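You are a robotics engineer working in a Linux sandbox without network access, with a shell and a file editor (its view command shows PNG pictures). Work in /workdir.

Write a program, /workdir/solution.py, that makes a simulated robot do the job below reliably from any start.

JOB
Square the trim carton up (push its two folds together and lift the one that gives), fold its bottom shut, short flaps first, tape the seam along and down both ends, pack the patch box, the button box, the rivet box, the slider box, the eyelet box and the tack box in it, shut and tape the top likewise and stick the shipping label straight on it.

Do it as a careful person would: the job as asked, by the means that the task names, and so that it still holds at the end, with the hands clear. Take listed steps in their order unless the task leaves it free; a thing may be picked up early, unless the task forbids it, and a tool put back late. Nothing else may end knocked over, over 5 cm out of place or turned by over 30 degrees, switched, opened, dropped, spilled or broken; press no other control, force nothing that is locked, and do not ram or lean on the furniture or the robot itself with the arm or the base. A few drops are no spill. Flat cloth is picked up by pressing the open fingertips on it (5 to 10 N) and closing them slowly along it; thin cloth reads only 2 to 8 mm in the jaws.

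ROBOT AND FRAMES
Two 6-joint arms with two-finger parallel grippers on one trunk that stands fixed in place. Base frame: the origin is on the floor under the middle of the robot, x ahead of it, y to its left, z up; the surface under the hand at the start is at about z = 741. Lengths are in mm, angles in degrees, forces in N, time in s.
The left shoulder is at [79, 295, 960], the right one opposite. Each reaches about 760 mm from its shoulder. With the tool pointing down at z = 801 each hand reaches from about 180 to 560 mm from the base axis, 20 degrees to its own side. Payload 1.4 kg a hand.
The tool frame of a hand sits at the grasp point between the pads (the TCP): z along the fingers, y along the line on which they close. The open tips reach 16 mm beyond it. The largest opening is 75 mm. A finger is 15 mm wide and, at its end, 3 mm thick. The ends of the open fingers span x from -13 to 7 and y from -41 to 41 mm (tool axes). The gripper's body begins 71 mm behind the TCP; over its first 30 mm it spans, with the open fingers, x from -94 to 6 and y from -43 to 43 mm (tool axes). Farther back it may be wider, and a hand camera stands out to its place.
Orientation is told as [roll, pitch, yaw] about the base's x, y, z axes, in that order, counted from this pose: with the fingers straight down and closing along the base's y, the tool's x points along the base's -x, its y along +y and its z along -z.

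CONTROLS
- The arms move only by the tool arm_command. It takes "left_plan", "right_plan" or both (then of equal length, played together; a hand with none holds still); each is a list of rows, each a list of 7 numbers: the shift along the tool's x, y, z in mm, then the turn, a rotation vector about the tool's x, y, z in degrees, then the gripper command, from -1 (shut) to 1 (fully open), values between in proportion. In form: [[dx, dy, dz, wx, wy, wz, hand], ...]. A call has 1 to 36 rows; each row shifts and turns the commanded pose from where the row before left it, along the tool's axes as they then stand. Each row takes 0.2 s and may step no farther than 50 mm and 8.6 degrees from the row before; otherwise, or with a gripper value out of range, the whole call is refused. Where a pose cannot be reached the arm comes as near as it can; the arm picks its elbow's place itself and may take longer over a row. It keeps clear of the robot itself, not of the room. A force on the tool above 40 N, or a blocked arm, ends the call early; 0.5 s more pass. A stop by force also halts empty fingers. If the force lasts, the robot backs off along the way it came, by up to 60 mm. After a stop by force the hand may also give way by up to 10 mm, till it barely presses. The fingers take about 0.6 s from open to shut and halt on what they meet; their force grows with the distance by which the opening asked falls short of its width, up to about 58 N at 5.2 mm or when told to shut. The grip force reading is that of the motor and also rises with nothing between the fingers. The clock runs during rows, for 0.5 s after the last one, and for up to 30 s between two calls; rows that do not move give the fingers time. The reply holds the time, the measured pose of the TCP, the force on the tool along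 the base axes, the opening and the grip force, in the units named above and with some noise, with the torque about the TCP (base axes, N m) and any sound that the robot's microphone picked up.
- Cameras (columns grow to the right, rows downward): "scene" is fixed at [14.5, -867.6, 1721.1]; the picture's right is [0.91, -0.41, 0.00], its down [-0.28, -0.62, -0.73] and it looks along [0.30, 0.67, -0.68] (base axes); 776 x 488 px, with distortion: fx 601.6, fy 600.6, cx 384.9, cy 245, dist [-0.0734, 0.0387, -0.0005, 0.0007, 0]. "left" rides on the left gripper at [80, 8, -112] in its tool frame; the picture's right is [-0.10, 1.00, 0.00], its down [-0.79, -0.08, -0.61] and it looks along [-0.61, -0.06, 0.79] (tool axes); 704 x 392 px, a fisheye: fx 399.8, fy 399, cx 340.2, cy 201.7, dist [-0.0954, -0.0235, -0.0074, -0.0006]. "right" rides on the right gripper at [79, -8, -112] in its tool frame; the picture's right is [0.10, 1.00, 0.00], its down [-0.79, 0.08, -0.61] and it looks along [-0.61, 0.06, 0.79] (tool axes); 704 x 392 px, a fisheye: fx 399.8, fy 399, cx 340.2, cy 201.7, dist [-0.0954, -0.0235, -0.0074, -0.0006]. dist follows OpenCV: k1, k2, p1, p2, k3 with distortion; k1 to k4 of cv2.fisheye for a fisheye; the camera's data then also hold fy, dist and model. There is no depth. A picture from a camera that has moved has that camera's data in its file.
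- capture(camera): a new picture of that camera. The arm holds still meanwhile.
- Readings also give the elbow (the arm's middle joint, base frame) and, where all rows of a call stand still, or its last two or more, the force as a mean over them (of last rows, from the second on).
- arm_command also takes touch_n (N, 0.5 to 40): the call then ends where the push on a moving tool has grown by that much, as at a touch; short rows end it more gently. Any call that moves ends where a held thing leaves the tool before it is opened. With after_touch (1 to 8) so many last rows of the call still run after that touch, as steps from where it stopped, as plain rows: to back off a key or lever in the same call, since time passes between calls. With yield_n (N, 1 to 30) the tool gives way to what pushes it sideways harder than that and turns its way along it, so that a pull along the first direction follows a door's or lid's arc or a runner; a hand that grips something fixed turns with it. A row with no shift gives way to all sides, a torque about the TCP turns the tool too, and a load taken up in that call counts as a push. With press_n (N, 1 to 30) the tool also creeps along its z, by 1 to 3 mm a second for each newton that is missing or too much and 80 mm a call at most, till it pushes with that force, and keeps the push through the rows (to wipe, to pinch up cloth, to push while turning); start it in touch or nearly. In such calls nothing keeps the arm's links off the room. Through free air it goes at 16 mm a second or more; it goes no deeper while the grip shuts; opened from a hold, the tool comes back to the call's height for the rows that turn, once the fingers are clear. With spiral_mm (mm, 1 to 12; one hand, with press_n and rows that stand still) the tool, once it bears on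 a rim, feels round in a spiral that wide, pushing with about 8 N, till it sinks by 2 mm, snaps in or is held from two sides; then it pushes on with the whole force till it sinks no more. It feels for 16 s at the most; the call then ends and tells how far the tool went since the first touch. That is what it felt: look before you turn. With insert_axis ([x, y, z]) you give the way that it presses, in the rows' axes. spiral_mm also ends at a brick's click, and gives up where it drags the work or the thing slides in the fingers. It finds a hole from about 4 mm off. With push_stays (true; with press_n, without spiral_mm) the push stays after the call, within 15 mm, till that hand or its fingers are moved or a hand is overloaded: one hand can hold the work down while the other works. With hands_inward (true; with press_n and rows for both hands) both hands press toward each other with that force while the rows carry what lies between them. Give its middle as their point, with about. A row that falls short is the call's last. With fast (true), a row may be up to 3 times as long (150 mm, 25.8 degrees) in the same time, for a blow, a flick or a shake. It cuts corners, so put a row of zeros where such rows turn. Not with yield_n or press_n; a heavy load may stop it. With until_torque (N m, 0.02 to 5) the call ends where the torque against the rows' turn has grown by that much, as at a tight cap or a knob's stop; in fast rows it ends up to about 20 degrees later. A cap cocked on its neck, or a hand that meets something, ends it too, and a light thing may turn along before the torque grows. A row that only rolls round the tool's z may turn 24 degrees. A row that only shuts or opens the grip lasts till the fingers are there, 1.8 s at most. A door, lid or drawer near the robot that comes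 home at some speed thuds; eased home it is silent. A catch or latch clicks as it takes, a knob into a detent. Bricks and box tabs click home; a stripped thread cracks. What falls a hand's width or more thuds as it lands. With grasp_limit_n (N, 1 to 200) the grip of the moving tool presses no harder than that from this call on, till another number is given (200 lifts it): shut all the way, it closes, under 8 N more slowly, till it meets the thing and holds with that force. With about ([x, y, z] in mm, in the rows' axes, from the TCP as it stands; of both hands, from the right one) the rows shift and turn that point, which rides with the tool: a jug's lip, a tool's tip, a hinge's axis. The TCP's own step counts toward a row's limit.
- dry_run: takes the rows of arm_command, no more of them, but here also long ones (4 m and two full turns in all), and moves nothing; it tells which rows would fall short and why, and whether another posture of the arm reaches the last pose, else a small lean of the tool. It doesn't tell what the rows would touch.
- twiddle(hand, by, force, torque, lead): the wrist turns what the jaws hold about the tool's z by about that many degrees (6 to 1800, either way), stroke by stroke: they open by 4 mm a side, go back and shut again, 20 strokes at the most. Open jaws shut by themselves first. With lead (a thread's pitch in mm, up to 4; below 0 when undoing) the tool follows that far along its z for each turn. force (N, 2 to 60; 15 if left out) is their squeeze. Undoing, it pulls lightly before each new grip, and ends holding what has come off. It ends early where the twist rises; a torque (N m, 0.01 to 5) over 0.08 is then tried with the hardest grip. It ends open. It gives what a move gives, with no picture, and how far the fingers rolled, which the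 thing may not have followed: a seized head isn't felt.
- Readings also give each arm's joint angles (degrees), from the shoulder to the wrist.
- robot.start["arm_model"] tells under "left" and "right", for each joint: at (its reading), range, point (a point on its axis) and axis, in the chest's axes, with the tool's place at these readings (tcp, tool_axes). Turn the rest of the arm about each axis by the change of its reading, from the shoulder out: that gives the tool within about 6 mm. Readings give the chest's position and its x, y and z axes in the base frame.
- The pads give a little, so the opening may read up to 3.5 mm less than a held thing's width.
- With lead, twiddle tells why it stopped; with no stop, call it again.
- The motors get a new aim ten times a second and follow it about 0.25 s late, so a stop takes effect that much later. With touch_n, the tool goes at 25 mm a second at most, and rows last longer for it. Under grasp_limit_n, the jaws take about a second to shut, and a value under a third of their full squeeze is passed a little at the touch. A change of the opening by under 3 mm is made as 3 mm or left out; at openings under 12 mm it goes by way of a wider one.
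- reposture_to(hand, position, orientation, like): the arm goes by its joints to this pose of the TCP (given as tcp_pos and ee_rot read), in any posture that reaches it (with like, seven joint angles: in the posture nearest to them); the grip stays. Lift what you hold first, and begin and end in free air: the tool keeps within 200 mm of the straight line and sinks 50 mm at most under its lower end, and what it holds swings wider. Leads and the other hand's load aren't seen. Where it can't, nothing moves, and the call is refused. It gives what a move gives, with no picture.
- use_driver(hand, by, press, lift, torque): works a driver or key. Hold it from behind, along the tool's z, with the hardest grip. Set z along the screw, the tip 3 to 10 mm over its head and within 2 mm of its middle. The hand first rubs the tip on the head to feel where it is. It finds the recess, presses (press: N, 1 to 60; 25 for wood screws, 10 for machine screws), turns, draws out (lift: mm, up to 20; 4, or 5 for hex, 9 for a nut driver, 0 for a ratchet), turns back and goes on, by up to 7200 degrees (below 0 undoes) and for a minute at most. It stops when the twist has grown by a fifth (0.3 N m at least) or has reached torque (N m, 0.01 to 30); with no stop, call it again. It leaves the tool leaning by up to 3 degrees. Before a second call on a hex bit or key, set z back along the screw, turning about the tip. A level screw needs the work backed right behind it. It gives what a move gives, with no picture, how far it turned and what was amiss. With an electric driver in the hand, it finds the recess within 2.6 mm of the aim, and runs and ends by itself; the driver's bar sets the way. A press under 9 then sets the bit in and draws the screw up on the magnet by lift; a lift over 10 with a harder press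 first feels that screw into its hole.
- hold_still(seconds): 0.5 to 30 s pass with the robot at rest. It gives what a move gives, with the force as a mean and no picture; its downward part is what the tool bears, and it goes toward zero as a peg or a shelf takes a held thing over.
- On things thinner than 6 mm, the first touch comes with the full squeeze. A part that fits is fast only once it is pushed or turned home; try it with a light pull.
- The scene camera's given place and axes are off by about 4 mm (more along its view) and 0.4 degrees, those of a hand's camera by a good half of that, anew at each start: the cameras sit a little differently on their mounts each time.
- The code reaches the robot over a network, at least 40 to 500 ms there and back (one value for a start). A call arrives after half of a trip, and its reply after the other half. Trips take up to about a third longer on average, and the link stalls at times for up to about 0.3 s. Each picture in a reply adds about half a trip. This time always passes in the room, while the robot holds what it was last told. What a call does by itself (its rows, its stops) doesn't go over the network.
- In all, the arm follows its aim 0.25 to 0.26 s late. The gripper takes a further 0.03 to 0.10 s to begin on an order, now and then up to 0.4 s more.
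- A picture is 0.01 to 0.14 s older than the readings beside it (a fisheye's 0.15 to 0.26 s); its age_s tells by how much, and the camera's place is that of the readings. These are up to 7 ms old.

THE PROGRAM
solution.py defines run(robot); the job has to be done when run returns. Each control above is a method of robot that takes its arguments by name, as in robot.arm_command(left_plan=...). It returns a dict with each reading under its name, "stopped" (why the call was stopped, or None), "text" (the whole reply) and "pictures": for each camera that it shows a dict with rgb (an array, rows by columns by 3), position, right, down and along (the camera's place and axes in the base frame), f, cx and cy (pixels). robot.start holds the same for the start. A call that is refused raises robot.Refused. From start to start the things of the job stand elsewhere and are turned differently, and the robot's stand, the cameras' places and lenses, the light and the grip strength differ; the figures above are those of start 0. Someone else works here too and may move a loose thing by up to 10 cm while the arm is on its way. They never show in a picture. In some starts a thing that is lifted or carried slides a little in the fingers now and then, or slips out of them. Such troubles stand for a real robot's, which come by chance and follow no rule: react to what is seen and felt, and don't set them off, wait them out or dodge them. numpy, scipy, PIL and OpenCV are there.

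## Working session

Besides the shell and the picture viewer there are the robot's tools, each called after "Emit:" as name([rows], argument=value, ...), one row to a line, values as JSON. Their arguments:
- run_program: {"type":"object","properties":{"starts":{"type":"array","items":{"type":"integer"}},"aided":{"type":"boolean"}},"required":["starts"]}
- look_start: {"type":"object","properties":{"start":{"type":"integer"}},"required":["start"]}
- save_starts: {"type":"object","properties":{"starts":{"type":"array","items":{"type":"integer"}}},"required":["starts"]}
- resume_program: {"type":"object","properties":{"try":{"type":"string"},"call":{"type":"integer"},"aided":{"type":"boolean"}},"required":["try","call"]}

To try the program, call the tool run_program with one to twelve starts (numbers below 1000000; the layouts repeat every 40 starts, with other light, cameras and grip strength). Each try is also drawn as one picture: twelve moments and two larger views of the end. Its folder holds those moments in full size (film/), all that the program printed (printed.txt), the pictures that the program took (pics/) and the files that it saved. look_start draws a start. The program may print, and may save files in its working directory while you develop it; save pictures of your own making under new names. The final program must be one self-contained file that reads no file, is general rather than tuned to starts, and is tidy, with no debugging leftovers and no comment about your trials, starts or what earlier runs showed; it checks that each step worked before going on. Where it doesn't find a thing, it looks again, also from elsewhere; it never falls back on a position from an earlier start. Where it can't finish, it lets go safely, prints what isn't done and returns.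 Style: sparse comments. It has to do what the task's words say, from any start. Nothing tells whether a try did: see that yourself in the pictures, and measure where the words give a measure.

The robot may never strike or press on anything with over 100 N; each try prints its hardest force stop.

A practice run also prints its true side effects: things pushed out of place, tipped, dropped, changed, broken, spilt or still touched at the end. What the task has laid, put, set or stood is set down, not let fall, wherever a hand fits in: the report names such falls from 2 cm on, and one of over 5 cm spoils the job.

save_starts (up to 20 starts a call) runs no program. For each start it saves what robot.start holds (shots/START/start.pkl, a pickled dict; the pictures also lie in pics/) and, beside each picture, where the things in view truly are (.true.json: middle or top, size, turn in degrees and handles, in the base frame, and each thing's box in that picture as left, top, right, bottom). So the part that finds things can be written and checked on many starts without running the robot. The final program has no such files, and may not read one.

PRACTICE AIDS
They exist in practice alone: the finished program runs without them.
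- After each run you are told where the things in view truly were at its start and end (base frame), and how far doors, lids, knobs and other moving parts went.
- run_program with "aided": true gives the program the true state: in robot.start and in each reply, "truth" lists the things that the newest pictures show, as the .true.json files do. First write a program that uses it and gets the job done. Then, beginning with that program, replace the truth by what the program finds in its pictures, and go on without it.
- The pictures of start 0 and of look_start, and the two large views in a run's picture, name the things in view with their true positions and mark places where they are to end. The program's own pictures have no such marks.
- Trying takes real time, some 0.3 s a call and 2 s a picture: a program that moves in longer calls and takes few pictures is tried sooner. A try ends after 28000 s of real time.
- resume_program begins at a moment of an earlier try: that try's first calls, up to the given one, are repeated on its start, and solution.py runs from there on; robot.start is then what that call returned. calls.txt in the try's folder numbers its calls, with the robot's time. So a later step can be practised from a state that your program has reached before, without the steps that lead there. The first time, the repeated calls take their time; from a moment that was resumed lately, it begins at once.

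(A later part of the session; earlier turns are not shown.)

```bash
cd /workdir && cat src/f_job.py
```

```text
# ---------------------------------------------------------------- the job

# Joint angles, left and right, that show the table from many sides and tell the arms' errors apart.
LOOKS = (((2, -1, 94, 75, 90, 2), (46, 2, 116, 31, 116, 22)), ((6, 29, 59, 77, 79, -35), (39, 29, 78, 53, 109, 11)),
         ((5, 40, 67, 75, 84, -85), (48, 1, 121, 12, 109, -11)), ((-14, 17, 134, -49, 57, -55), (6, 14, 129, 17, 25, 79)),
         ((-15, 16, 112, 63, 37, -49), (8, 35, 83, 46, 52, -64)), ((46, 32, 86, 61, 132, 66), (-16, 29, 123, -42, 33, 80)),
         ((33, 2, 128, 11, 111, 47), (-15, 14, 119, 6, 56, -57)), ((45, 13, 104, 2, 133, -23), (1, 12, 85, 64, 103, 31)),
         ((41, 11, 109, 46, 127, -95), (-34, 8, 84, 75, 89, -3)), ((34, -11, 96, 71, 83, -16), (34, -11, 96, 71, 83, -16)))
SEARCH = ((-13, -12, 108, 74, 101, 26), (-19, 28, 70, 80, 91, 95), (5, -4, 95, 78, 90, 0), (-17, 12, 75, 75, 81, -71),
          (-17, 4, 82, 67, 115, -100), (20, 12, 85, 73, 112, -62), (34, -11, 96, 71, 83, -16))
WATCH, ASIDE = (V(*LOOKS[-1][0]), V(15, -25, 80, 78, 95, -50)), V(-25, -5, 92, 70, 90, 0)
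GUN = "tape gun"

# Angle, radius, lean, jaw gap, torque and slope of the push, as the fingertips follow a flap.
# A finger only grips while it lies within some 40 degrees of the card, hence the small leans at first.
BRACE = (0, -8, 33, 75)
SHORT_FOLD = ((0, 62, 30, 75, 60, 75), (15, 62, 22, 75, 220, 60), (28, 61, 11, 75, 300, 47), (40, 60, 2, 75, 330, 37), (58, 58, 16, 75, 360, 22),
              (75, 58, 26, 75, 380, 10), (90, 60, 30, 75, 400, 0), (105, 60, 28, 73, 420, 0), (120, 60, 26, 62, 440, 0),
              (135, 60, 24, 50, 400, 0), (146, 60, 20, 40, 260, 0), (158, 60, 12, 28, 140, 0))
LONG_FOLD = ((0, 66, 32, 75, 80, 75), (10, 66, 28, 75, 240, 70), (20, 66, 20, 75, 360, 62), (30, 66, 20, 75, 430, 54), (42, 64, 25, 75, 470, 44),
             (53, 62, 28, 75, 480, 34), (64, 61, 30, 75, 480, 24), (76, 60, 31, 75, 480, 14), (90, 60, 30, 75, 520, 2))

# Across the seam and height of each box's inner lower edge, and its roll while it is set down.
# Two stacks in the middle leave the short flaps room to be bent in.
SLOTS = dict(zip(BOXES, ((-12, 0, 14), (7, 0, 4), (-15, 36, 8), (9, 34, 4), (-16, 66, 5), (10, 64, 4))))


def in_work_area(spot):
    return spot[1] < np.interp(spot[0], (520, 660), (300, 190))


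class Job:
    def __init__(self, robot):
        self.arms = Arms(robot)
        self.carton = self.table = self.label = self.gun = self.gun_home = self.gun_held = None
        self.boxes, self.taken_at = {}, {}
        self.handled, self.loose = None, ()
        self.lost_over_carton = self.taped = self.label_tried = False

    # ------------------------------------------------------------ looking

    def survey(self):
        arms, views = self.arms, []
        arms.room.update(unknown=[block((500, 0, 760), (350, 700, 75))], leaflet=[block((760, 0, 860), (140, 400, 140))])
        for left, right in LOOKS:
            arms.travel(left=V(*left), right=V(*right), grip=OPEN, still=2, margin=20)
            views += [arms.picture(s) for s in SIDES]
        arms.correct(fit_errors(arms.nominal, views))
        arms.gain = {s: white_balance([view for view in views if view.side == s]) for s in SIDES}
        for view in views:
            view.gain, (view.p, view.R) = arms.gain[view.side], camera_pose(arms.nominal[view.side], view, arms.error[view.side])
        note("survey", keep=("survey", views))
        self.table = Table(views)
        arms.room["leaflet"] = [find_leaflet(views) or arms.room["leaflet"][0]]
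        self.label = self.look_for("label", partial(find_label, table=self.table), "right", views)
        arms.room["feeder"] = feeder_blocks(self.label)
        self.look_for_gun(views)
        for name in BOXES:
            self.look_for_box(name, views)
        self.expect(self.look_for("carton", find_flat_carton, "right", views))
        del arms.room["unknown"]
        note("found", self, check=views)

    def look_for(self, name, find, first, views=()):
        """Finds a thing in some pictures, or else in more that one hand and then the other takes of the table."""
        views = list(views)
        found = views and find(views)
        for s in (first, OTHER[first]):
            if not found:
                self.park(OTHER[s])
                for joints in SEARCH:
                    self.arms.travel(grip=OPEN, still=2, **{s: V(*joints)})
                    views.append(self.arms.picture(s))
                note("search %s" % name, keep=("search", views, name))
                found = find(views)
        if not found:
            raise Failed("the %s is not to be seen" % name)
        return found

    def expect(self, carton):
        self.carton = carton
        self.arms.room["carton"] = carton.panels()

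    def watch(self, looks=1):
        """Looks at the carton from above and takes over where and how it stands."""
        views = []
        for k, joints in enumerate(WATCH):
            self.arms.travel(grip=OPEN, still=2, left=joints, right=joints)
            views += [self.arms.picture(s) for s in SIDES]
            carton = k + 1 >= looks and fit_carton(views, self.carton, self.loose)
            if carton:
                break
        carton = carton or fit_carton(views, self.carton, self.loose, wide=True)
        note("watch", keep=("carton", views, self.carton, self.loose), found=carton)
        if not carton:
            raise Failed("the carton is not to be seen")
        self.expect(carton)
        return carton

    def park(self, s):
        if np.abs(self.arms.aim(s) - PARK).max() > 5:
            self.arms.travel(**{s: PARK})

    def let_go(self):
        """Puts back what the hands hold, opens them and draws back those that are down among the things."""
        arms = self.arms
        if self.carton:
            self.expect(self.carton)
        for s in sorted(SIDES, key=lambda s: arms.holds[s] is not None):
            if arms.holds[s] is not None:
                with suppress(Failed):
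                    arms.go(step=15, **{s: raised(arms.pose(s), 70)})
                with suppress(Failed):
                    arms.travel(speed=0.7, **{s: raised(self.taken_at[s], 45)})
                    arms.go(step=12, **{s: raised(self.taken_at[s], 2)})
            arms.release(s)
            if arms.clearance({side: arms.aim(side) for side in SIDES}, [s]) < 15 or arms.point(s, TIP)[2] < TABLE + 90:
                arms.go(rows=3, **{s: (*arms.pose(s), max(arms.grip[s], opening(arms.width(s) + 15)))})
                arms.go(step=15, **{s: arms.first_in_reach(s, back(arms.pose(s), 55), raised(arms.pose(s), 55), arms.pose(s))})

    def recover(self):
        """After a mishap: frees the hands, and looks again at the carton and at what was being handled."""
        if self.handled in BOXES and self.carton.end[2] > 0.5:
            self.lost_over_carton |= distance([V(*self.arms.pose("left")[0][:2], TABLE + 50)], [self.carton.body()]) < 10
        self.let_go()
        if "unknown" in self.arms.room:
            return
        self.watch(2 if self.loose else 1)
        if self.handled == GUN:
            self.look_for_gun()
        elif self.handled:
            self.look_for_box(self.handled)
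        self.handled = None

    # ------------------------------------------------------------ squaring and moving the carton

    def squaring_room(self, carton):
        outline = np.array([carton.centre + carton.seam * u + carton.end * v for u in range(-208, 209, 52) for v in (-135, 0, 135)])
        with self.arms.supposing(OPEN, "carton", "table"):
            near = [b for name in ("feeder", "gun", "leaflet", "boxes") for b in self.arms.room[name]]
            return min(distance(outline, near), *(self.arms.ease(s, Squaring(carton).key_poses(s)) for s in SIDES))

    def centre_flat_carton(self):
        """Sees to it that the flat carton lies where both hands get at its folds; tells whether it does."""
        places = [(x, y) for x in range(400, 294, -15) for y in range(-140, -34, 15) if x == 400 or x - 70 > self.table.near]
        goal = max((self.carton.rested(place, lying(yaw)) for place in places for yaw in (0, 5, -5)),
                   key=lambda c: min(self.squaring_room(c), 22) - abs(c.yaw) / 2 - abs(c.centre[0] - 400) / 20 - abs(c.centre[1] + 100) / 30)
        for drags in range(4):
            carton, room = self.carton, self.squaring_room(self.carton)
            note("flat carton from %s %.0f room %.0f to %s %.0f room %.0f" % (I(carton.centre), carton.yaw, room, I(goal.centre), goal.yaw, self.squaring_room(goal)))
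            if abs(carton.yaw) < 10 and carton.centre[0] < 425 and room > min(14, self.squaring_room(goal) - 3) - 3 * drags:
                return True
            self.drag(goal)
        return False

    def drag(self, goal):
        """Drags the flat carton under two fingertips."""
        arms, carton = self.arms, self.carton
        lag = {s: np.zeros(3) for s in SIDES}
        with arms.supposing(SHUT, "carton", "table"):
            how = {s: max(itertools.product((0, 35), (0, -12, -24)), key=lambda how, s=s: how[1] / 20 + min(
                15, arms.ease(s, [Squaring(at).on_top(s, *how, h)[0] for at in (carton, goal) for h in (0, 55)]))) for s in SIDES}

        def pressing(at, force, h=8):
            aims = {s: Squaring(at).on_top(s, *how[s], h) for s in SIDES}
            return {s: arms.bend(s, pose, lag[s] - EZ * force, tip) for s, (pose, tip) in aims.items()}

        arms.travel(grip=SHUT, **pressing(carton, 0, 55))
        arms.room["carton"] = []
        arms.go(step=12, **pressing(carton, 8))
        for f in (0.15, 0.35, 0.55, 0.75, 0.9, 1, 1):
            at = carton.rested(carton.centre + (goal.centre - carton.centre) * f, lying(carton.yaw + (goal.yaw - carton.yaw) * f * f))
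            arms.go(step=12, **pressing(at, 8))
            felt = {s: 0.25 * lag[s] + 0.75 * arms.force(s, TIP) * V(1, 1, 0) for s in SIDES}
            pinch = at.seam * (at.seam @ (felt["left"] - felt["right"])) / 2
            lag.update({s: np.clip(felt[s] - pinch * SIGN[s], -7, 7) for s in SIDES})
            note("drag %.1f lag %s %s" % (f, *lag.values()), self)
        lag.update({s: np.zeros(3) for s in SIDES})
        arms.go(step=12, **pressing(goal, 0, 55))
        self.expect(goal)
        self.watch()

    def squeeze(self, plan, left, right, push, down=(4, 0), step=8):
        """Both hands push toward each other; returns the height of the right fingertip."""
        arms = self.arms
        arms.go(step=step, **{s: arms.bend(s, pose, plan.right * SIGN[s] * push - EZ * weight, point)
                              for s, (pose, point), weight in zip(SIDES, (left, right), down)})
        note("both %d" % push, self, plan.pivot, plan.right)
        return arms.point("right", right[1])[2]

    def lead(self, plan, angle, right):
        torque = min(700, 100 + 20 * (angle - self.carton.shear))
        push = torque * (LONG + SHORT * cos(angle)) / (2 * LONG * SHORT * sin(angle))
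        self.squeeze(plan, plan.left_fold(), right, push, (6, torque / (2 * LONG)))
        plan.butt(self.arms.point("left", TIP))

    def open_up(self):
        """Squeezes the folds of the flat carton till it gives, and leads the right one up and over."""
        arms, plan = self.arms, Squaring(self.carton)
        arms.travel(left=plan.left_fold(14, 45)[0], right=plan.right_fold(20, 45)[0], grip=SHUT, margin=20)
        arms.room["carton"] = []
        self.squeeze(plan, plan.left_fold(12), plan.right_fold(20), 0, (3, 2), 15)
        plan.butt(arms.point("left", TIP))
        self.squeeze(plan, plan.left_fold(), plan.right_fold(0), 5, (5, 1))
        lifted = self.squeeze(plan, plan.left_fold(), plan.right_fold(0, 34), 8)
        for push in range(12, 33, 4):
            if self.squeeze(plan, plan.left_fold(), plan.right_fold(0, 34), push, step=5) > lifted + 9:
                break
        for row in plan.ARC:
            self.lead(plan, row[0], plan.arc(*row))
        arms.go(left=[plan.left_fold()[0], plan.left_fold(15, 5)[0], plan.left_fold(40, 40)[0]], step=12,
                right=[plan.arc(90, -16, -17)[0], plan.arc(60, 0, -5, 10)[0], plan.arc(55, 0, -5, 50)[0]])
        self.expect(Carton(self.carton.centre, self.carton.R, 55).rested(plan.pivot - plan.right * (LONG - SHORT * cos(55)), self.carton.R))

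    def overbend(self):
        """Bends the half-open carton past square, so that it springs back to square."""
        arms, shear, plan = self.arms, self.carton.shear, Squaring(self.carton)
        arms.travel(left=plan.left_fold(14, 45)[0], right=plan.astride(shear, off=22, up=25)[0], grip={"left": SHUT, "right": OPEN}, margin=20)
        arms.room["carton"] = []
        self.squeeze(plan, plan.left_fold(12), plan.astride(shear, off=18), 0, (3, 0), 15)
        plan.butt(arms.point("left", TIP))
        for angle in [*np.arange(shear, 95, 14), 100, 108]:
            self.lead(plan, angle, plan.astride(angle))

        def press(angle, push, down, off=0, up=0):
            pose, point = plan.astride(angle, plan.PRESSER, off, up)
            return arms.bend("right", pose, -plan.right * push - EZ * down, point)

        arms.go(left=[plan.left_fold(45, 25)[0], plan.left_fold(120, 70)[0]], right=press(110, 2, 6), step=20)
        arms.go(right=[press(angle, 2.5, 10) for angle in (112, 123, 135)], step=8)
        note("over", self, plan.pivot, plan.right)
        arms.go(right=arms.cmd["right"], rows=12)
        arms.go(right=[press(122, 0, 3), press(105, 0, 0, 5, 4), press(90, 0, 0, 15, 15), press(80, 0, 0, 25, 65)], step=12)
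        self.expect(Carton(self.carton.centre, self.carton.R, 87).rested(plan.pivot - plan.right * LONG, self.carton.R))

    def square_up(self):
        for _ in range(6):
            if self.carton.shear > 78:
                return
            if self.carton.shear > 30:
                self.overbend()
            elif self.centre_flat_carton():
                self.open_up()
            self.watch()
        raise Failed("the carton does not stay square")

    def clamp(self, axis, place, R):
        """The least room that a carry leaves with the best grips of both hands, and that carry."""
        clamp = Clamp(self.carton, axis, place, R)
        with self.arms.supposing(SHUT, "carton"):
            rooms, clamp.how = zip(*(self.arms.easiest(s, clamp.options(s), 18 if self.carton.R[2, 1] < -0.5 and self.carton.flaps.max() < 45 else 99) for s in SIDES))
        note("clamp %s %s" % (np.round(rooms), clamp.how))
        return min(rooms), clamp

    def carry(self, clamp):
        arms = self.arms

        def poses(stages):
            hands = {s: [(clamp.hand(s, carton, *how, off), force) for carton, off, force in stages] for s, how in zip(SIDES, clamp.how)}
            return {s: [arms.bend(s, pose, (EZ * 0.055 - out) * force, tip) for (pose, out, tip), force in hands[s]] for s in SIDES}

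        arms.travel(grip=SHUT, **{s: way[0] for s, way in poses([(clamp.start, 35, 0)]).items()})
        arms.room["carton"] = []
        arms.go(step=10, **poses([(clamp.start, 0, 0), (clamp.start, 0, 10)]))
        for way in (clamp.way[:5], clamp.way[5:]):
            arms.go(step=14, **poses([(carton, 0, 10) for carton in way]))
            note("carry", self, clamp=clamp)
        arms.go(step=12, **poses([(clamp.way[-1], 0, 0), (clamp.way[-1], 35, 0)]))
        self.expect(self.carton.rested(clamp.way[-1].centre, clamp.way[-1].R))
        self.watch()

    def bring(self, place, R, within=20, askew=6):
        """Carries the carton to a place between both hands; at a steep slant they take it by its long walls."""
        for _ in range(4):
            if self.carton.near(place, R, within, askew):
                return
            if self.carton.yaw < 44:
                room, clamp = self.clamp(0, place, R)
            else:
                room, clamp = self.clamp(1, place, R) if R[1, 0] < cos(30) else self.clamp(1, (420, -25), upright(37))
            if room < -4:
                break
            self.carry(clamp)
        raise Failed("the hands cannot carry the carton from where it is")

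    def stand_on_its_top(self):
        if self.carton.end[2] < 0.5:
            self.bring((430, -15), lying(0))
        self.bring((380, -10), upright(0), 30, 10)

    def turn_over(self):
        """Two quarter turns away from the robot."""
        self.loose = ()
        if self.carton.end[2] > 0.5:
            self.bring((435, 0), upright(0))
        if self.carton.end[2] > -0.5:
            self.bring((415, 0), turn(EY, 90) @ upright(0))
        self.bring((380, 15), turn(EY, 180) @ upright(0), 30, 10)
        self.expect(self.carton.other_end())

    def slide(self, place, yaw):
        """Slides the open carton by a long flap; tells whether the hand gets at it."""
        arms, carton = self.arms, self.carton
        way = [carton.rested(carton.centre[:2] * (1 - f) + V(*place) * f, upright(carton.yaw * (1 - f) + yaw * f)) for f in np.linspace(0, 1, 9)]
        with arms.supposing(opening(45), "carton"):
            if abs(carton.flaps[2]) > 12 or arms.ease("left", [back(nip(carton), 75), *map(nip, way)]) < 2:
                return False
        arms.travel(left=back(nip(carton), 75), right=ASIDE, grip=opening(45))
        arms.go(left=nip(carton), step=20)
        arms.jaws("left", SHUT, grasp_limit_n=200)
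        arms.room["carton"] = []
        arms.go(left=[nip(c) for c in way[1:]], step=15)
        arms.reach("left", nip(way[-1]), 2, tolerance=4)
        arms.jaws("left", opening(45))
        arms.go(left=back(arms.cmd["left"], 80))
        self.expect(way[-1])
        self.watch()
        return True

    def settle(self, place, yaw, within, askew):
        """Sees to it that the standing carton is at a place."""
        for _ in range(3):
            if self.carton.near(place, upright(yaw), within, askew) or not self.slide(place, yaw):
                break
        self.bring(place, upright(yaw), within, askew)

    # ------------------------------------------------------------ folding

    def fold(self, flaps, tilts, plan, away):
        """Each hand in turn folds a flap, pushing as much harder as it lags, while the other braces the wall across."""
        arms, carton = self.arms, self.carton
        flaps, tilts = dict(zip(SIDES, flaps)), dict(zip(SIDES, tilts))

        def touch(s, row, off=0):
            return fingertip_on_flap(carton, flaps[s], *row[:4], np.interp(row[0], (45, 90), tilts[s]), off)

        rows, forces = {"left": BRACE, "right": plan[0]}, dict.fromkeys(SIDES, np.zeros(3))
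        arms.travel(grip=OPEN, **{s: touch(s, rows[s], 28)[0] for s in SIDES})
        note("at the flaps", self)
        arms.room["carton"] = []
        for other, s in OTHER.items():
            out, extra = carton.hinge(flaps[s])[1], V(0.5, 0)
            if rows[s] == BRACE:
                arms.go(step=15, **{s: [touch(s, row, 12)[0] for row in (BRACE, plan[0])]})
            for rows[s] in plan:
                angle, radius, _, _, torque, slope = rows[s]
                into_and_along = np.array([-out * cos(angle - less) - EZ * sin(angle - less) for less in (4, 94)])
                forces[s] = (-out * sin(slope) - EZ * cos(slope)) * torque / (radius * sin(angle + slope)) + extra @ into_and_along
                forces[other] = forces[other] * EZ - out * (forces[s] @ out) * (angle < 100)
                aims = {hand: touch(hand, rows[hand]) for hand in SIDES}
                arms.go(step=9, **{hand: arms.bend(hand, pose, forces[hand], tip) for hand, (pose, tip) in aims.items()})
                extra = np.clip(extra + 0.75 * into_and_along @ (arms.force(s, aims[s][1]) - forces[s]), (0, -1.5), (13 - torque / radius, 2.5))
                note("fold %d extra %.1f %.1f" % (angle, *extra) + "".join(" %s in %d up %d" % (h[0], *((arms.point(h, t) - p[0] - p[1] @ t) @ V(-carton.hinge(flaps[h])[1], EZ).T)) for h, (p, t) in aims.items()), self)
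        arms.go(rows=10, **arms.cmd)
        arms.go(step=12, **{s: [touch(s, row)[0] for row in away] for s in SIDES})

    def fold_short_flaps(self):
        self.settle((385, 10), -3, 40, 16)
        self.loose, self.taped = (1, 3), False
        self.fold((1, 3), ((28, 14), (28, 14)), SHORT_FOLD, ((120, 60, 26, 70), (90, 61, 30, 75), (60, 64, 38, 75), (30, 120, 50, 75)))
        self.carton.flaps[[1, 3]] = 95
        self.expect(self.carton)
        if self.watch(2).flaps[[1, 3]].min() < 83:
            raise Failed("a short flap springs back")

    def taping_place(self):
        """At this slant both arms have room, and the gun passes the label's feeder."""
        return (412, max(-52, footprint(self.arms.room["feeder"])[:, 1].max() + 155)), 52

    def fold_long_flaps(self):
        self.loose = (0, 2)
        self.settle(*self.taping_place(), 14, 3.5)
        self.fold((0, 2), ((42, 39), (12, 3)), LONG_FOLD, ((70, 64, 35, 75), (45, 68, 42, 75), (25, 125, 42, 75)))
        self.carton.flaps[[0, 2]] = 50
        self.expect(self.carton)
        if self.watch(2).flaps[[0, 2]].min() < 40:
            raise Failed("a long flap springs back")
```

```bash
cd /workdir && cat src/g_tape.py src/e_grips.py
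```

```text
    # ------------------------------------------------------------ the tape gun

    def look_for_gun(self, views=()):
        self.gun = self.look_for(GUN, partial(find_gun, table=self.table), "right", views)
        self.arms.room["gun"] = gun_blocks(*self.gun)

    def see_gun(self, guess):
        view = self.arms.picture("right")
        gun = fit_gun(view, guess)
        note("gun", keep=("gun", [view], guess), found=gun)
        if gun is None:
            raise Failed("the tape gun is not where it was")
        self.gun, self.arms.room["gun"] = gun, gun_blocks(*gun)

    def gun_room(self, flip, *guns):
        with self.arms.supposing(opening(60), "gun", "table"):
            return min(self.arms.ease("right", approach(gun_grip(gun, flip), 90, 40)) for gun in guns)

    def take_gun(self, flip):
        arms, self.handled = self.arms, GUN
        note("gun room %.0f" % self.gun_room(flip, self.gun))
        if self.gun_room(flip, self.gun) < -8:
            raise Failed("the hand does not get at the tape gun")
        arms.travel(right=back(gun_grip(self.gun, flip), 90), grip=opening(60), still=2)
        self.see_gun(self.gun)
        gun, pose = self.gun, gun_grip(self.gun, flip)
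        arms.reach("right", back(pose, 35), 2, 20)
        self.see_gun(gun)
        if abs((self.gun[0] - gun[0]) @ gun[1][:, 1]) > 8 or norm(self.gun[0] - gun[0]) > 20:
            raise Failed("the tape gun has been moved")
        arms.room["gun"] = []
        arms.reach("right", pose, 2)
        if not 18 < arms.jaws("right", SHUT, grasp_limit_n=200) < 25:
            raise Failed("the tape gun is not in the fingers")
        self.gun, self.gun_home, self.gun_held, self.taken_at["right"] = gun, self.gun_home or gun, in_hand(pose, *gun), pose
        arms.holds["right"], arms.load["right"] = arms.width("right"), gun_spheres(self.gun_held)
        arms.weight["right"] = 4.4, self.gun_held[0] + self.gun_held[1] @ V(45, 15, 0)
        arms.go(right=raised(pose, 40), step=15)

    def put_gun(self, gun):
        arms = self.arms
        pose = holding(self.gun_held, *gun)
        arms.travel(right=raised(pose, 40), speed=0.7)
        arms.go(right=raised(pose, 3), step=12)
        arms.release("right")
        arms.go(right=pose, rows=4)
        arms.jaws("right", opening(60))
        arms.go(right=[back(pose, 90)] * 3)
        self.see_gun(gun)
        self.handled = None

    def regrip_spot(self):
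        feeder, aside = self.arms.room["feeder"], self.taping_place()[0][1]
        spots = itertools.product(range(270, 411, 20), range(-680, -419, 20), range(15, 76, 10))
        for x, y, yaw in sorted(spots, key=lambda spot: abs(spot[0] - 330) + abs(spot[1] + 470 - aside) / 2 + abs(spot[2] - 45)):
            gun = V(x, y, GUN_HEIGHT) + rz(yaw) @ EX * 35, rz(yaw)
            blocks = gun_blocks(*gun)
            if (self.table.holds(footprint(blocks[1:]), -8) and footprint(blocks)[:, 1].max() < aside - 225
                    and apart(blocks, feeder) > 22 and min(self.gun_room(flip, gun) for flip in (1, -1)) > 8):
                return gun
        raise Failed("there is no room to regrip the tape gun")

    def move_gun(self, goal, within):
        for _ in range(3):
            if self.gun_home and norm(self.gun[0] - goal[0]) < within and self.gun[1][:, 0] @ goal[1][:, 0] > cos(10):
                return
            self.take_gun(max((1, -1), key=lambda flip: min(self.gun_room(flip, self.gun, goal), 8)))
            self.put_gun(goal)
        raise Failed("the tape gun does not stay where it is put")

    def ready_gun(self):
        """Lays the gun down turned, so that it can be taken in the grip for taping."""
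        self.move_gun(self.regrip_spot(), 20)

    def return_gun(self):
        self.move_gun(self.gun_home, 24)

    def hold_flaps(self, plan):
        arms = self.arms
        arms.travel(left=plan.astride(50, 72, 85), grip=opening(72))
        self.carton.flaps[[0, 2]] = 90
        arms.room["carton"] = []
        arms.go(left=[plan.astride(50, gap, up, 0, force) for up, gap, force in ((50, 72, 2), (35, 62, 12), (18, 52, 15), (0, 48, 17))], step=10)
        self.expect(self.carton)

    def run_tape(self, plan):
        """Up the far end, along the seam and down the near end, where tilting the gun back cuts the tape."""
        arms = self.arms
        arms.travel(right=plan.gun(-140, 35, -3), speed=0.7, still=2)
        note("over the seam", self, roller=plan.roller, cams=SIDES)
        arms.go(right=[plan.gun(-175, 25, -3), plan.gun(-175, -43, -3)], step=15)
        plan.roll((-155, -49, -3), (-138, -49, -3, 2), (-136, -49, -3, 5), level=True)
        plan.roll((-136, -39, -3, 5, 1), (-136, -27, -3, 5, 1), (-136, -12, -2, 5, 1), (-136, -6, -1, 1.5, 1), (-135, 10, 1, 1, 0))
        for along, up in ((-122, 13), (-115, 17), (-108, 21), (-101, 25)):
            plan.roll((along, up, 3, 1, -2))
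            if plan.along() > 11 - LONG:
                break
        plan.roll((along + 12, 12, 4, 1, -7), (-80, 12, 6, 1, -8), (-48, 12, 7, 1, -10))
        arms.go(left=[plan.astride(60, 48, 12), plan.astride(50, 0, 20, 52), plan.beside(0, 12), plan.beside(16)], step=12)
        plan.roll((-10, 12, 9, 1, -8), (30, 12, 15, 1, -7), (65, 12, 24, 1, -7), (92, 12, 33, 1, -6), (108, 12, 40, 0, -5), (124, 10, 47, 0, -2))
        plan.roll((136, -4, 51), (136, -22, 52), (134, -22, 52, -2), (134, -24, 52, -5, -1), level=True)
        plan.roll((134, -35, 51, -6, -2), (134, -46, 47, -6, -2))
        plan.cut = False
        for lean in range(42, 17, -4):
            if plan.cut:
                break
            plan.roll((134, -46, lean, -4, -1))
        plan.roll((134, -46, lean), (155, -46, lean), (170, -36, lean))
        arms.go(left=plan.beside(0, 60))
        arms.travel(left=ASIDE)
        arms.go(right=[plan.gun(*row) for row in ((170, 0, 25), (160, 70, 25), (160, 120, 15))], step=15)

    def end_is_taped(self, s):
        """Looks at the end wall on a hand's side."""
        arms, carton = self.arms, self.carton
        out = carton.seam * SIGN[s]
        at = carton.top() + out * LONG - EZ * 45
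        for far, up, aside, spin in itertools.product((140, 100, 60), (115, 175), (0, 60, -60, 120), (0, 40, -40, 80, -80, 120, -120)):
            q = arms.gaze(s, at + out * far + EZ * up + carton.across * aside, at, spin)
            if q is not None and arms.kin[s].margin(q) > 5 and arms.clearance({OTHER[s]: arms.aim(OTHER[s]), s: q}, [s]) > 25:
                arms.travel(still=2, **{s: q})
                view = arms.picture(s)
                note("end", keep=("end", [view], carton, SIGN[s]))
                arms.travel(**{s: WATCH[0]})
                note("bare %s" % bare_end(view, carton, out))
                return not bare_end(view, carton, out)
        return True

    def tape(self):
        if not self.taped:
            if self.gun_room(-1, self.gun) < 4:
                self.ready_gun()
            if self.carton.flaps[[0, 2]].min() < 40:
                self.fold_long_flaps()
            self.settle(*self.taping_place(), 22, 4)
            rest = self.gun
            self.take_gun(-1)
            plan = Taping(self.arms, self.carton, self.gun_held)
            self.hold_flaps(plan)
            self.run_tape(plan)
            self.taped = True
            self.put_gun(rest)
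        self.taped = self.watch().flaps[[0, 2]].min() >= 80 and all(map(self.end_is_taped, SIDES))
        if not self.taped:
            raise Failed("the tape does not hold along the seam and down both ends")
        self.carton.flaps[[0, 2]], self.loose = 90, ()


# ---------------------------------------------------------------- how the hands meet the things

PAD = V(-3, 0, 8)


def box_grip(box, axis, flip, lean=0, twist=0, off=0):
    """The jaws close along the box's length (axis 0) or width (axis 1)."""
    centre, R, half = box
    side = np.cross(R[:, 2], turn(R[:, 2], twist) @ R[:, axis] * flip)
    H = axes(-R[:, 2] * cos(lean) - side * sin(lean), side)
    return centre + R[:, 2] * (half[2] - 9) + side * off - H @ PAD, H


def box_roll(box, flip):
    """A grip, then its way, that rolls a tipped box over its far edge onto a broad side; and where the box ends."""
    centre, R, half = box
    (p, H), side = box_grip(box, 0, flip, 40), np.cross(EZ, R[:, 0] * flip)
    edge = centre - side * half[1] - EZ * half[2]
    way = [(edge + EZ * angle / 24 + T @ (p - edge), T @ H) for angle in (0, 24, 48, 72) for T in [turn(np.cross(side, EZ), angle)]]
    return way, block(edge - side * half[2] + EZ * half[1], half[[0, 2, 1]], R)


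def box_nudge(box, way, lean, spin):
    """The pose with the shut fingertips on the middle of a box, leaning toward the way in which they drag it."""
    R = turn(np.cross(EZ, way), lean) @ rz(spin) @ R_DOWN
    return box[0] + EZ * box[2][2] - R @ TIP, R


def approach(pose, by=85, lift=50):
    return [pose, back(pose, by), raised(pose, lift)]


def holding(held, centre, R):
    """The hand's pose that brings a thing, given in the hand's frame, to a place."""
    H = R @ held[1].T
    return centre - H @ held[0], H


def in_hand(hand, centre, R):
    return hand[1].T @ (centre - hand[0]), hand[1].T @ R


def gun_grip(gun, flip):
    """Flip 1 has the camera over the handle's end; flip -1, the grip for taping, has it over the roll."""
    origin, G = gun
    tilt = 25 if flip > 0 else 20
    fingers, closing = V(sin(tilt), 0, -cos(tilt)), EY * flip
    return origin + G @ V(-35, 0, -6), G @ np.column_stack([np.cross(closing, fingers), closing, fingers])


def gun_spheres(held):
    S = np.array([(x, 0, 0, 15) for x in range(-125, 0, 24)] + [(169, -24, z, 12) for z in (-17, 0, 17)]
                 + [(61 + 30 * cos(t), 32 + 30 * sin(t), z, 22) for t in range(0, 360, 60) for z in (-9, 9)]
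                 + [(125, -10, z, 14) for z in (-16, 16)], float)
    return np.column_stack([S[:, :3] @ held[1].T + held[0], S[:, 3]])


def label_grip(label, side, pitch, off=0, up=0):
    """One finger over the label's free edge and one under it."""
    centre, R = label
    ahead = rz(side) @ -R[:, 0]
    H = axes(ahead * cos(pitch) - EZ * sin(pitch), np.cross(EZ, ahead))
    return centre + R @ V(9 + off, 0.3 * side, up) - H @ TIP, H


def nip(carton):
    """A grip on the long flap that stands up on the robot's left."""
    return carton.hinge(2)[0] + carton.seam * 40 + EZ * 62, axes(-EZ * cos(40) - carton.seam * sin(40), carton.seam)


def fingertip_on_flap(carton, i, angle, radius, lean, gap, tilt, off=0):
    """The pose, and the point of the inner fingertip, that lie on flap i folded in by angle."""
    crease, out = carton.hinge(i)
    near = np.cross(EZ, out) * -np.sign(np.cross(EZ, out)[0])
    fingers, inward = -out * sin(lean) - EZ * cos(lean), -out * cos(lean) + EZ * sin(lean)
    R = axes(fingers * cos(tilt) - near * sin(tilt), near * cos(tilt) + fingers * sin(tilt))
    tip = V(7, (gap / 2 + 1) * np.sign(R[:, 1] @ inward), 16)
    at = crease + (EZ * cos(angle) - out * sin(angle)) * radius + (out * cos(angle) + EZ * sin(angle)) * (BOARD + off)
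    return (at - R @ tip, R, opening(abs(gap))), tip


def fingertips_astride(carton, along, gap, up=0, aside=0):
    """The pose, and the point between the fingertips, with one finger on either side of the seam."""
    R = axes(-EZ * cos(35) - carton.seam * sin(35), carton.seam)
    tip = V(7, 0, 16)
    return (carton.top() + carton.seam * along + EZ * up - carton.across * aside - R @ tip, R, opening(gap)), tip


class Squaring:
    """Fingertip poses about the lying carton, measured from the crease that stays on the table."""
    FLANK, PUSHER, PRESSER = V(-3, 6.5, -2), V(-3, -37.5, 16), V(-3, 38.5, 16)
    # Angle of the rising wall, and roll and pitch of the finger that leads it.
    ARC = ((20, 18, 0), (32, 14, 0), (45, 7, 0), (60, 0, -5), (75, -8, -10), (90, -16, -17), (102, -24, -23), (112, -28, -28))

    def __init__(self, carton):
        self.right, self.far = -carton.seam, -carton.end
        self.pivot = V(*carton.centre[:2], TABLE + 1) + self.right * (LONG - SHORT * cos(carton.shear))

    def butt(self, tip):
        """Takes the carton to lie against the left fingertip."""
        self.pivot = self.pivot + self.right * ((tip - self.pivot) @ self.right + 2 * LONG + 4)

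    def finger(self, u, h, roll, pitch=0, point=TIP, grip=SHUT):
        R = turn(self.far, roll) @ axes(-EZ, -self.far) @ turn(EY, pitch)
        return (self.pivot + self.right * u + EZ * h - R @ point, R, grip), point

    def left_fold(self, off=0, h=1):
        return self.finger(-2 * LONG - 4 - off, h, -52)

    def right_fold(self, off, h=1):
        return self.finger(2 * SHORT + off, h, np.interp(h, (5, 30), (36, 22)))

    def arc(self, angle, roll, pitch, off=0):
        return self.finger((2 * SHORT + 2) * cos(angle) + off, (2 * SHORT + 2) * sin(angle) + 2, roll, pitch, self.FLANK)

    def astride(self, angle, point=PUSHER, off=0, up=0):
        """The open right hand over the risen fold: one finger behind its wall, the other on top."""
        u = 171 * cos(angle) + 3 * sin(angle) - 26 * min(0.4, cos(angle) / sin(angle))
        return self.finger(u + off, 170 * sin(angle) - 18 + up, 22, 0, self.PUSHER, OPEN)[0], point

    def on_top(self, s, near, pitch, h=8):
        (p, *rest), point = self.finger(-190 if s == "left" else 90, h, -20 * SIGN[s], pitch)
        return (p - self.far * near, *rest), point

    def key_poses(self, s):
        if s == "left":
            return [pose for pose, _ in (self.left_fold(14), self.left_fold(14, 45), self.left_fold(120, 70))]
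        return [pose for pose, _ in (self.right_fold(20), self.right_fold(20, 45), *(self.arc(*row) for row in self.ARC[1::2]),
                                     *map(self.astride, (60, 90, 135)))]


class Clamp:
    """The carton held between the shut fingertips of both hands, by its end walls (axis 0) or long walls (axis 1)."""
    LEAN = 38

    def __init__(self, carton, axis, place, R):
        self.start, self.axis = carton, axis
        spin = rotvec(R @ carton.R.T)
        self.way = [carton.rested(carton.centre[:2] * (1 - f) + V(*place) * f, from_rotvec(spin * f) @ carton.R, 17)
                    for f in np.linspace(0, 1, 10)] + [carton.rested(place, R, -8)]
        centres, _, halves = zip(*carton.panels())
        self.hub = carton.R.T @ (np.average(centres, 0, [h[0] * h[1] for h in halves]) - carton.centre) + 12 * R[2]

    def hand(self, s, carton, camera, pitch, off=0):
        """The pose, the way out of the wall and the touching point."""
        out = self.start.R[:, self.axis] * np.sign(self.start.R[1, self.axis]) * SIGN[s]
        along = unit(np.cross(out * SIGN[s], EZ)) * sin(pitch) - EZ * cos(pitch)
        out, along = (carton.R @ self.start.R.T @ v for v in (out, along))
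        H = axes(along * cos(self.LEAN) - out * sin(self.LEAN), np.cross(along, out) * SIGN[s] * camera)
        tip = TIP + EY * 3 * np.sign(-H[:, 1] @ out)
        at = carton.centre + carton.R @ self.hub + out * ((LONG, SHORT)[self.axis] + BOARD + off)
        return (at - H @ tip, H, SHUT), out, tip

    def options(self, s):
        stages = [(self.start, 35), (self.start, 0), *((c, 0) for c in self.way[1::2] + self.way[-1:]), (self.way[-1], 35)]
        for how in ((camera, pitch) for camera in (-1, 1) for pitch in range(80, -51, -5)):
            yield how, [self.hand(s, carton, *how, off)[0] for carton, off in stages]


class Taping:
    """Commands for the gun's roller and the left fingertips, measured from the middle of the carton's top."""

    def __init__(self, arms, carton, held):
        self.arms, self.carton, self.held = arms, carton, held
        self.roller, self.trim, self.cut = held[0] + held[1] @ ROLLER, np.zeros(3), False

    def astride(self, along, gap, up=0, aside=0, force=0):
        pose, tip = fingertips_astride(self.carton, along, gap, up, aside)
        return self.arms.bend("left", pose, -EZ * force, tip)

    def beside(self, force, off=0):
        pose, tip = fingertip_on_flap(self.carton, 0, 90, 34, 35, 0, 30, off)
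        return self.arms.bend("left", pose, -EZ * force, tip)

    def gun(self, along, up, lean, push=0, lift=0):
        seam = self.carton.seam
        ahead, roll_side = -EZ * cos(lean) - seam * sin(lean), EZ * sin(lean) - seam * cos(lean)
        G = np.column_stack([ahead, roll_side, np.cross(ahead, roll_side)])
        at = self.carton.top() + seam * along + EZ * up + self.trim
        return self.arms.bend("right", holding(self.held, at - G @ ROLLER, G), seam * push + EZ * lift, self.roller)

    def along(self):
        return (self.arms.point("right", self.roller) - self.carton.top()) @ self.carton.seam

    def roll(self, *rows, level=False):
        """Leads the roller on, making up for its sideways drift, and with level also for its height."""
        carton = self.carton
        for row in rows:
            self.arms.go(right=self.gun(*row), step=8)
            self.cut |= "snap" in str(self.arms.last.get("heard"))
            miss = carton.top() + carton.seam * row[0] + EZ * row[1] - self.arms.point("right", self.roller)
            self.trim += 0.6 * (carton.across * (miss @ carton.across) + EZ * miss[2] * level)
            note("roll %s" % (row,), REC.job, roller=self.roller)
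```

```bash
cd /workdir && cat src/h_boxes.py src/i_label.py
```

```text
    # ------------------------------------------------------------ the boxes

    def mind_boxes(self, but=None):
        self.arms.room["boxes"] = [box for name, box in self.boxes.items() if name != but]

    def look_for_box(self, name, views=()):
        """A box that left the fingers over the open carton and is nowhere on the table has fallen in."""
        room, is_open = self.arms.room, self.carton and self.carton.end[2] > 0.5
        others = room["leaflet"] + room["feeder"] + [(centre, R, half + 25) for centre, R, half in room["gun"]]
        others += [self.carton.body(), *self.carton.panels()] if is_open else []

        def find(pictures):
            return find_box(pictures, name, self.table, others, tipped=not views) or self.lost_over_carton and len(pictures) > len(SEARCH)

        self.boxes.pop(name, None)
        self.mind_boxes()
        box = self.look_for(name, find, "left", views)
        note("%s found" % name, found=box)
        if isinstance(box, tuple):
            self.boxes[name] = box
        self.lost_over_carton = False
        self.mind_boxes()

    def see_box(self, s, name, guess, others=()):
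        """Takes over where a box lies, from close by, and also some others if they show well."""
        view = self.arms.picture(s)
        box = fit_box(view, name, guess)
        note(name, keep=("box", [view], name, guess), found=box)
        if box is None:
            raise Failed("the %s is not where it was" % name)
        self.boxes[name] = on_table(box)
        for other in others:
            if showing([view], self.boxes[other][0], faces(box)):
                seen = fit_box(view, other, self.boxes[other], 0.45)
                if seen and (seen[2] == self.boxes[other][2]).all():
                    self.boxes[other] = on_table(seen)
                note(other, found=self.boxes[other])
        return box

    def grasp(self, s, name, how):
        """Shuts a hand on a box; returns the box's pose in the hand."""
        arms, box, self.handled = self.arms, self.boxes[name], name
        self.mind_boxes()
        self.park(OTHER[s])
        arms.travel(grip=OPEN, still=2, **{s: back(box_grip(box, *how), 85)})
        for others, ahead in ((self.neighbours([name]), 30), ((), 0)):
            guess, box = box, self.see_box(s, name, box, others)
            self.mind_boxes(name)
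            pose = box_grip(box, *how)
            with arms.supposing(OPEN, "table"):
                room = arms.ease(s, [pose, back(pose, 30)])
            if room < 0 or (box[2] != guess[2]).any() or norm((box[0] - guess[0])[:2]) > 10 + ahead / 2:
                self.handled = None
                raise Failed("the %s lies otherwise than planned for" % name)
            arms.reach(s, back(pose, ahead), 3 if ahead else 1, 15 + ahead / 6)
        arms.jaws(s, SHUT, grasp_limit_n=14)
        width = arms.jaws(s, SHUT)
        if not -5 < width - 2 * box[2][how[0]] < 3 + abs(how[3]) / 3:
            raise Failed("the %s is not in the fingers" % name)
        centre, R = in_hand(arms.pose(s), box[0], box[1])
        arms.holds[s], self.taken_at[s] = width - abs(how[3]) / 3, pose
        note("grasped %s %s w %.1f" % (name, how, width))
        return centre * V(1, 0, 1), R

    def pick(self, s, name, how):
        arms, held, half = self.arms, self.grasp(s, name, how), self.boxes[name][2]
        arms.load[s] = np.array([[*held[0] + held[1] @ ((half - 14) * V(i, j, -1)), 16] for i in (1, -1) for j in (1, -1)])
        arms.go(step=20, **{s: arms.first_in_reach(s, raised(arms.cmd[s], 50), back(raised(arms.cmd[s], 30), 25), back(arms.cmd[s], 60))})
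        return held

    def leave_box(self, s, name, goal):
        arms = self.arms
        arms.release(s)
        arms.jaws(s, OPEN)
        arms.go(**{s: [back(arms.cmd[s], 70)] * 3})
        self.see_box(s, name, goal)
        self.mind_boxes()
        self.handled = None

    def packing_grip(self, box):
        return self.arms.easiest("left", [(how, approach(box_grip(box, *how))) for how in ((1, 1, 0, 0, -10), (1, -1, 0, 0, -10))])

    def free_grips(self, box):
        """The hands and grips that have room around a box, the surest first."""
        grips = [(axis, flip, lean, twist) for twist in (0, 15, -15, 30, -30) for lean in (0, 15, 25, 35, 42, 50)
                 for axis in (1, 0) for flip in (1, -1) if axis or not twist or box[2][0] < 30]
        grips.sort(key=lambda how: 2 * (how[0] == 0 and box[2][0] > 30) + (how[2] > 45))
        return ((s, how) for s in SIDES for how in grips if self.arms.ease(s, approach(box_grip(box, *how)), 5) > 6)

    def has_room(self, box):
        room = self.arms.room
        return self.table.holds(footprint([box])) and distance(footprint([box]), room["boxes"] + room["carton"] + room["leaflet"]) > 8

    def lay_flat(self, name):
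        """Rolls a box that has tipped over back onto a broad side; tells whether a hand has room for that."""
        arms, box = self.arms, self.boxes[name]
        self.mind_boxes(name)
        for s, flip in itertools.product(SIDES, (1, -1)):
            way, goal = box_roll(box, flip)
            with arms.supposing(OPEN):
                room = arms.ease(s, [back(way[0], 85), *way, back(way[-1], 70)])
            if room > 5 and self.has_room(goal):
                self.grasp(s, name, (0, flip, 40, 0))
                way, goal = box_roll(self.boxes[name], flip)
                arms.go(step=10, **{s: way[1:]})
                self.leave_box(s, name, goal)
                return True
        return False

    def plan_nudge(self, box):
        """The hand, its slant and the goal that drag a box to where it can be gripped; or None."""
        arms = self.arms
        for far, aside in itertools.product((45, 75), (0, 30, -30, 60, -60, 90, -90, 135, -135)):
            way = rz(aside) @ unit(V(420, 330, 0) - box[0] * V(1, 1, 0))
            nearly, goal = ((box[0] + way * length, *box[1:]) for length in (far - 15, far))
            with arms.supposing(OPEN):
                helps = self.has_room(goal) and any(self.free_grips(nearly))
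            for s in SIDES if helps else ():
                slants = ((way, lean, spin) for lean in (0, 15, -15, 30, -30, -45) for spin in range(0, 360, 30))
                with arms.supposing(SHUT):
                    room, how = arms.easiest(s, ((how, approach(box_nudge(box, *how)) + approach(box_nudge(goal, *how))) for how in slants), 15)
                if room > 6:
                    note("nudge %s %s from %s to %s room %.0f" % (s, how, box[0][:2], goal[0][:2], room))
                    return s, how, goal
        return None

    def nudge(self, name):
        """Drags a box that no hand can grip, under shut fingertips; tells whether there is room for that."""
        arms = self.arms
        self.mind_boxes(name)
        plan = self.plan_nudge(self.boxes[name])
        if plan:
            (s, how, goal), box, self.handled = plan, self.boxes[name], name
            start, end = box_nudge(box, *how), box_nudge(goal, *how)
            self.park(OTHER[s])
            arms.travel(grip=OPEN, still=2, **{s: back(start, 70)})
            if norm((self.see_box(s, name, box)[0] - box[0])[:2]) > 10:
                return True
            arms.reach(s, back(start, 5, SHUT), 2)
            arms.go(step=6, **{s: [arms.bend(s, pose, how[0] * pull - EZ * 4, TIP) for pose, pull in ((start, 0), (end, 1.5))]})
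            arms.go(step=12, **{s: raised(arms.pose(s), 35)})
            self.leave_box(s, name, goal)
        return bool(plan)

    def plan_shift(self, name, keep_free):
        """The hand, grip and goal that move a box to a free spot, best to one from which it can be packed; or None."""
        arms, box = self.arms, self.boxes[name]
        self.mind_boxes(name)
        others = np.array([b[0][:2] for b in arms.room["boxes"]] + [(0, 0)])
        grid = [V(x, y) for x in range(270, 641, 20) for y in range(100, 561, 20)]
        grid = [p for p in grid if self.table.holds(p + V((1, 1), (1, -1), (-1, 1), (-1, -1)) * 38) and norm(p - box[0][:2]) > 30
                and distance([V(*p, TABLE + 15)], arms.room["carton"] + arms.room["leaflet"]) > 50]

        def merit(spot):
            far = norm(spot - V(60, 300))
            return min(np.linalg.norm(others - spot, axis=1).min(), 100) - abs(far - 370) / 6 - max(far - 485, 0) - abs(spot[1] - 380) / 20

        def options(s, how, spot):
            goals = [goal for yaw in range(0, 360, 15) for goal in [box_at(box, spot, yaw)] if apart([goal], arms.room["boxes"]) > 12]
            rooms = [arms.ease(s, approach(box_grip(goal, *how), 70), 7) for goal in goals]
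            return [(min(room, self.packing_grip(goal)[0]), (s, how, goal)) for room, goal in zip(rooms, goals) if room > 8]

        plans = []
        for k, (s, how) in enumerate(self.free_grips(box)):
            for spot in sorted((p for p in grid if (not keep_free(p) if s == "left" else norm(p - V(60, -300)) < 660)), key=merit)[:-40:-2]:
                plans += options(s, how, spot)
                if any(room > 8 or k > 3 for room, _ in plans):
                    return best(plans)
        return best(plans) if plans else None

    def shift_one(self, names, keep_free):
        """Moves the first of these boxes that can be moved; tells whether there was one."""
        for name in names:
            with self.arms.supposing(OPEN):
                plan = self.plan_shift(name, keep_free)
            if plan:
                s, how, goal = plan
                note("shift %s %s %s from %s to %s" % (name, s, how, self.boxes[name][0][:2], goal[0][:2]))
                pose = holding(self.pick(s, name, how), *goal[:2])
                self.arms.travel(**{s: raised(pose, 50)})
                self.arms.reach(s, raised(pose, -2), step=20)
                self.leave_box(s, name, goal)
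                return True
        return False

    def neighbours(self, names):
        return [other for other, box in self.boxes.items() if other not in names
                and min(norm(box[0] - self.boxes[name][0]) for name in names) < 150]

    def free(self, names, keep_free):
        """Moves one of these boxes, or else one that is in their way; tells whether it could."""
        return self.shift_one(names, keep_free) or any(map(self.nudge, names)) or self.shift_one(self.neighbours(names), keep_free)

    def clear_work_area(self, move):
        for _ in range(14):
            names = sorted((name for name, box in self.boxes.items() if in_work_area(box[0])), key=lambda name: self.boxes[name][0][0])
            if not names or not move(names, in_work_area):
                break
        self.mind_boxes()

    def make_room(self):
        self.clear_work_area(self.shift_one)
        self.centre_flat_carton()
        self.clear_work_area(self.free)

    def pack(self, name):
        self.settle((392, 35), -15, 16, 5)
        for _ in range(8):
            if name not in self.boxes:
                return
            self.mind_boxes(name)
            tipped = self.boxes[name][2][2] > BOXES[name][2] / 2
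            with self.arms.supposing(OPEN):
                room, how = self.packing_grip(self.boxes[name])
            if room > 6 and not tipped:
                self.put_in(name, self.pick("left", name, how))
            elif not (tipped and self.lay_flat(name) or self.free([name], lambda spot: spot[1] < 250)):
                break
        raise Failed("the %s cannot be reached" % name)

    def put_in(self, name, held):
        arms, carton = self.arms, self.carton
        side, height, roll = SLOTS[name]
        half, out = BOXES[name] / 2, np.sign(side)
        floor = V(*carton.centre[:2], TABLE + 4)

        def over_slot(up):
            tilt, R = turn(carton.seam, roll * out), carton.R
            R = R @ rz(180) if holding(held, floor, R)[1][:, 0] @ carton.seam < 0 else R
            return holding(held, floor + EZ * (height + up) + carton.across * side + tilt @ (carton.across * out * half[1] + EZ * half[2]), tilt @ R)

        way = [(floor + EZ * z - carton.seam * (10 + 100 * tip) + carton.across * 6,
                axes(-EZ - (carton.seam + carton.across * 0.6) * tip, carton.seam)) for z, tip in ((240, 0.25), (160, 0), (85 + height * 0.9, 0))]
        arms.travel(left=way[0])
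        arms.go(left=way[1:], step=25)
        arms.reach("left", over_slot(40), 3, tolerance=2)
        arms.reach("left", over_slot(-1))
        arms.release("left")
        arms.jaws("left", opening(2 * half[1] + 7))
        arms.reach("left", back(over_slot(0), 28))
        arms.go(left=way[:0:-1], step=25)
        view = arms.picture("left")
        note("packed", self, keep=("packed", [view], name, carton))
        arms.go(left=way[0])
        if not in_carton([view], name, carton):
            raise Failed("the %s is not in the carton" % name)
        del self.boxes[name]
        self.handled = None
        if not self.boxes:
            self.watch()

    # ------------------------------------------------------------ the label

    def take_label(self):
        """Peels the label off the feeder; returns how far the fingers are turned from its short side."""
        arms = self.arms

        def way(side):
            return [label_grip(self.label, side, 25, off, up) for off, up in ((45, 10), (25, 0), (0, 0), (6, 14), (30, 50))]

        arms.room["feeder"] = feeder_blocks(self.label)[:1]
        arms.jaws("right", opening(28))
        side = arms.easiest("right", [(side, way(side)) for side in (0, 10, 20, -10, 30)], 14)[1]
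        if side is None:
            raise Failed("the label is out of reach")
        arms.travel(right=way(side)[0], still=2)
        view = arms.picture("right")
        label = fit_label(view, self.label, feeder=True)
        note("label", keep=("label", [view], self.label), found=label)
        if label is None:
            arms.room["feeder"] = feeder_blocks(self.label)
            self.label = self.look_for("label", partial(find_label, table=self.table), "right")
            raise Failed("the label is not where it was")
        self.label = label
        arms.reach("right", way(side)[1], 3)
        arms.reach("right", way(side)[2], 2)
        for grip in (opening(16), opening(10), opening(4)):
            arms.jaws("right", grip)
        arms.jaws("right", SHUT, grasp_limit_n=200)
        arms.go(right=way(side)[3:], step=6)
        return side

    def label_spot(self):
        """Across a long flap, clear of its edge."""
        carton = self.carton
        return carton.top() + carton.across * 40, np.column_stack([-carton.seam, -carton.across, EZ])

    def fingertip(self, label, u, v, up, force=0):
        """The command that puts the shut left hand over a point of the label."""
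        at = (label[0] + label[1] @ V(u, v, 0) - self.carton.top()) @ self.carton.R
        pose, tip = fingertips_astride(self.carton, at[0], 0, up, -at[1])
        return self.arms.bend("left", pose, -EZ * force, tip)

    def see_label(self):
        spot = self.label_spot()
        self.arms.travel(left=back(self.fingertip(spot, -9, 0, 0), 75), grip=SHUT, still=2)
        view = self.arms.picture("left")
        label = fit_label(view, spot)
        note("label", keep=("label", [view], spot), found=label)
        return label

    def lay_label(self):
        """The right hand lays the label on the carton, and slips out from under it while the left holds it down."""
        self.bring((420, 0), upright(-15))
        arms, spot = self.arms, self.label_spot()
        if self.label_tried and self.see_label():
            return
        side, self.label_tried = self.take_label(), True
        arms.travel(right=label_grip(spot, side, 35, -6, 50))
        arms.reach("right", label_grip(spot, side, 35, -6, 28), 3)
        arms.go(right=[label_grip(spot, side, 35, -5, 14), arms.bend("right", label_grip(spot, side, 35, -2, 3), -EZ * 3, TIP)], step=4)
        finger = partial(self.fingertip, self.see_label() or spot, -9, 0)
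        arms.reach("left", finger(14), 2)
        arms.go(left=[finger(0, 7)] * 3, step=4)
        arms.go(right=(*label_grip(spot, side, 35, -2, 6), opening(6)), rows=4)
        arms.go(right=[label_grip(spot, side, 35, off, up) for off, up in ((12, 7), (30, 10))], step=4)
        arms.go(right=label_grip(spot, side, 35, 60, 60), left=finger(14), step=12)
        arms.go(left=back(finger(0), 75))
        if not self.see_label():
            raise Failed("the label is not on the carton")

    def press_label(self):
        arms, label = self.arms, self.see_label()
        if label:
            finger = partial(self.fingertip, label)
            arms.reach("left", finger(-13, 0, 14), 2)
            for v in (0, 15, 30, -15, -30):
                arms.go(left=[finger(u, v, *how) for u in (-13, 0, 13) for how in ((12,), (0, 6), (0, 6), (12,))], step=9)
            arms.go(left=back(finger(0, 0, 12), 60))
            label = self.see_label()
        self.watch()
        if not label or abs(label[1][:, 0] @ self.carton.across) > sin(10):
            raise Failed("the label does not lie straight on the carton")
```

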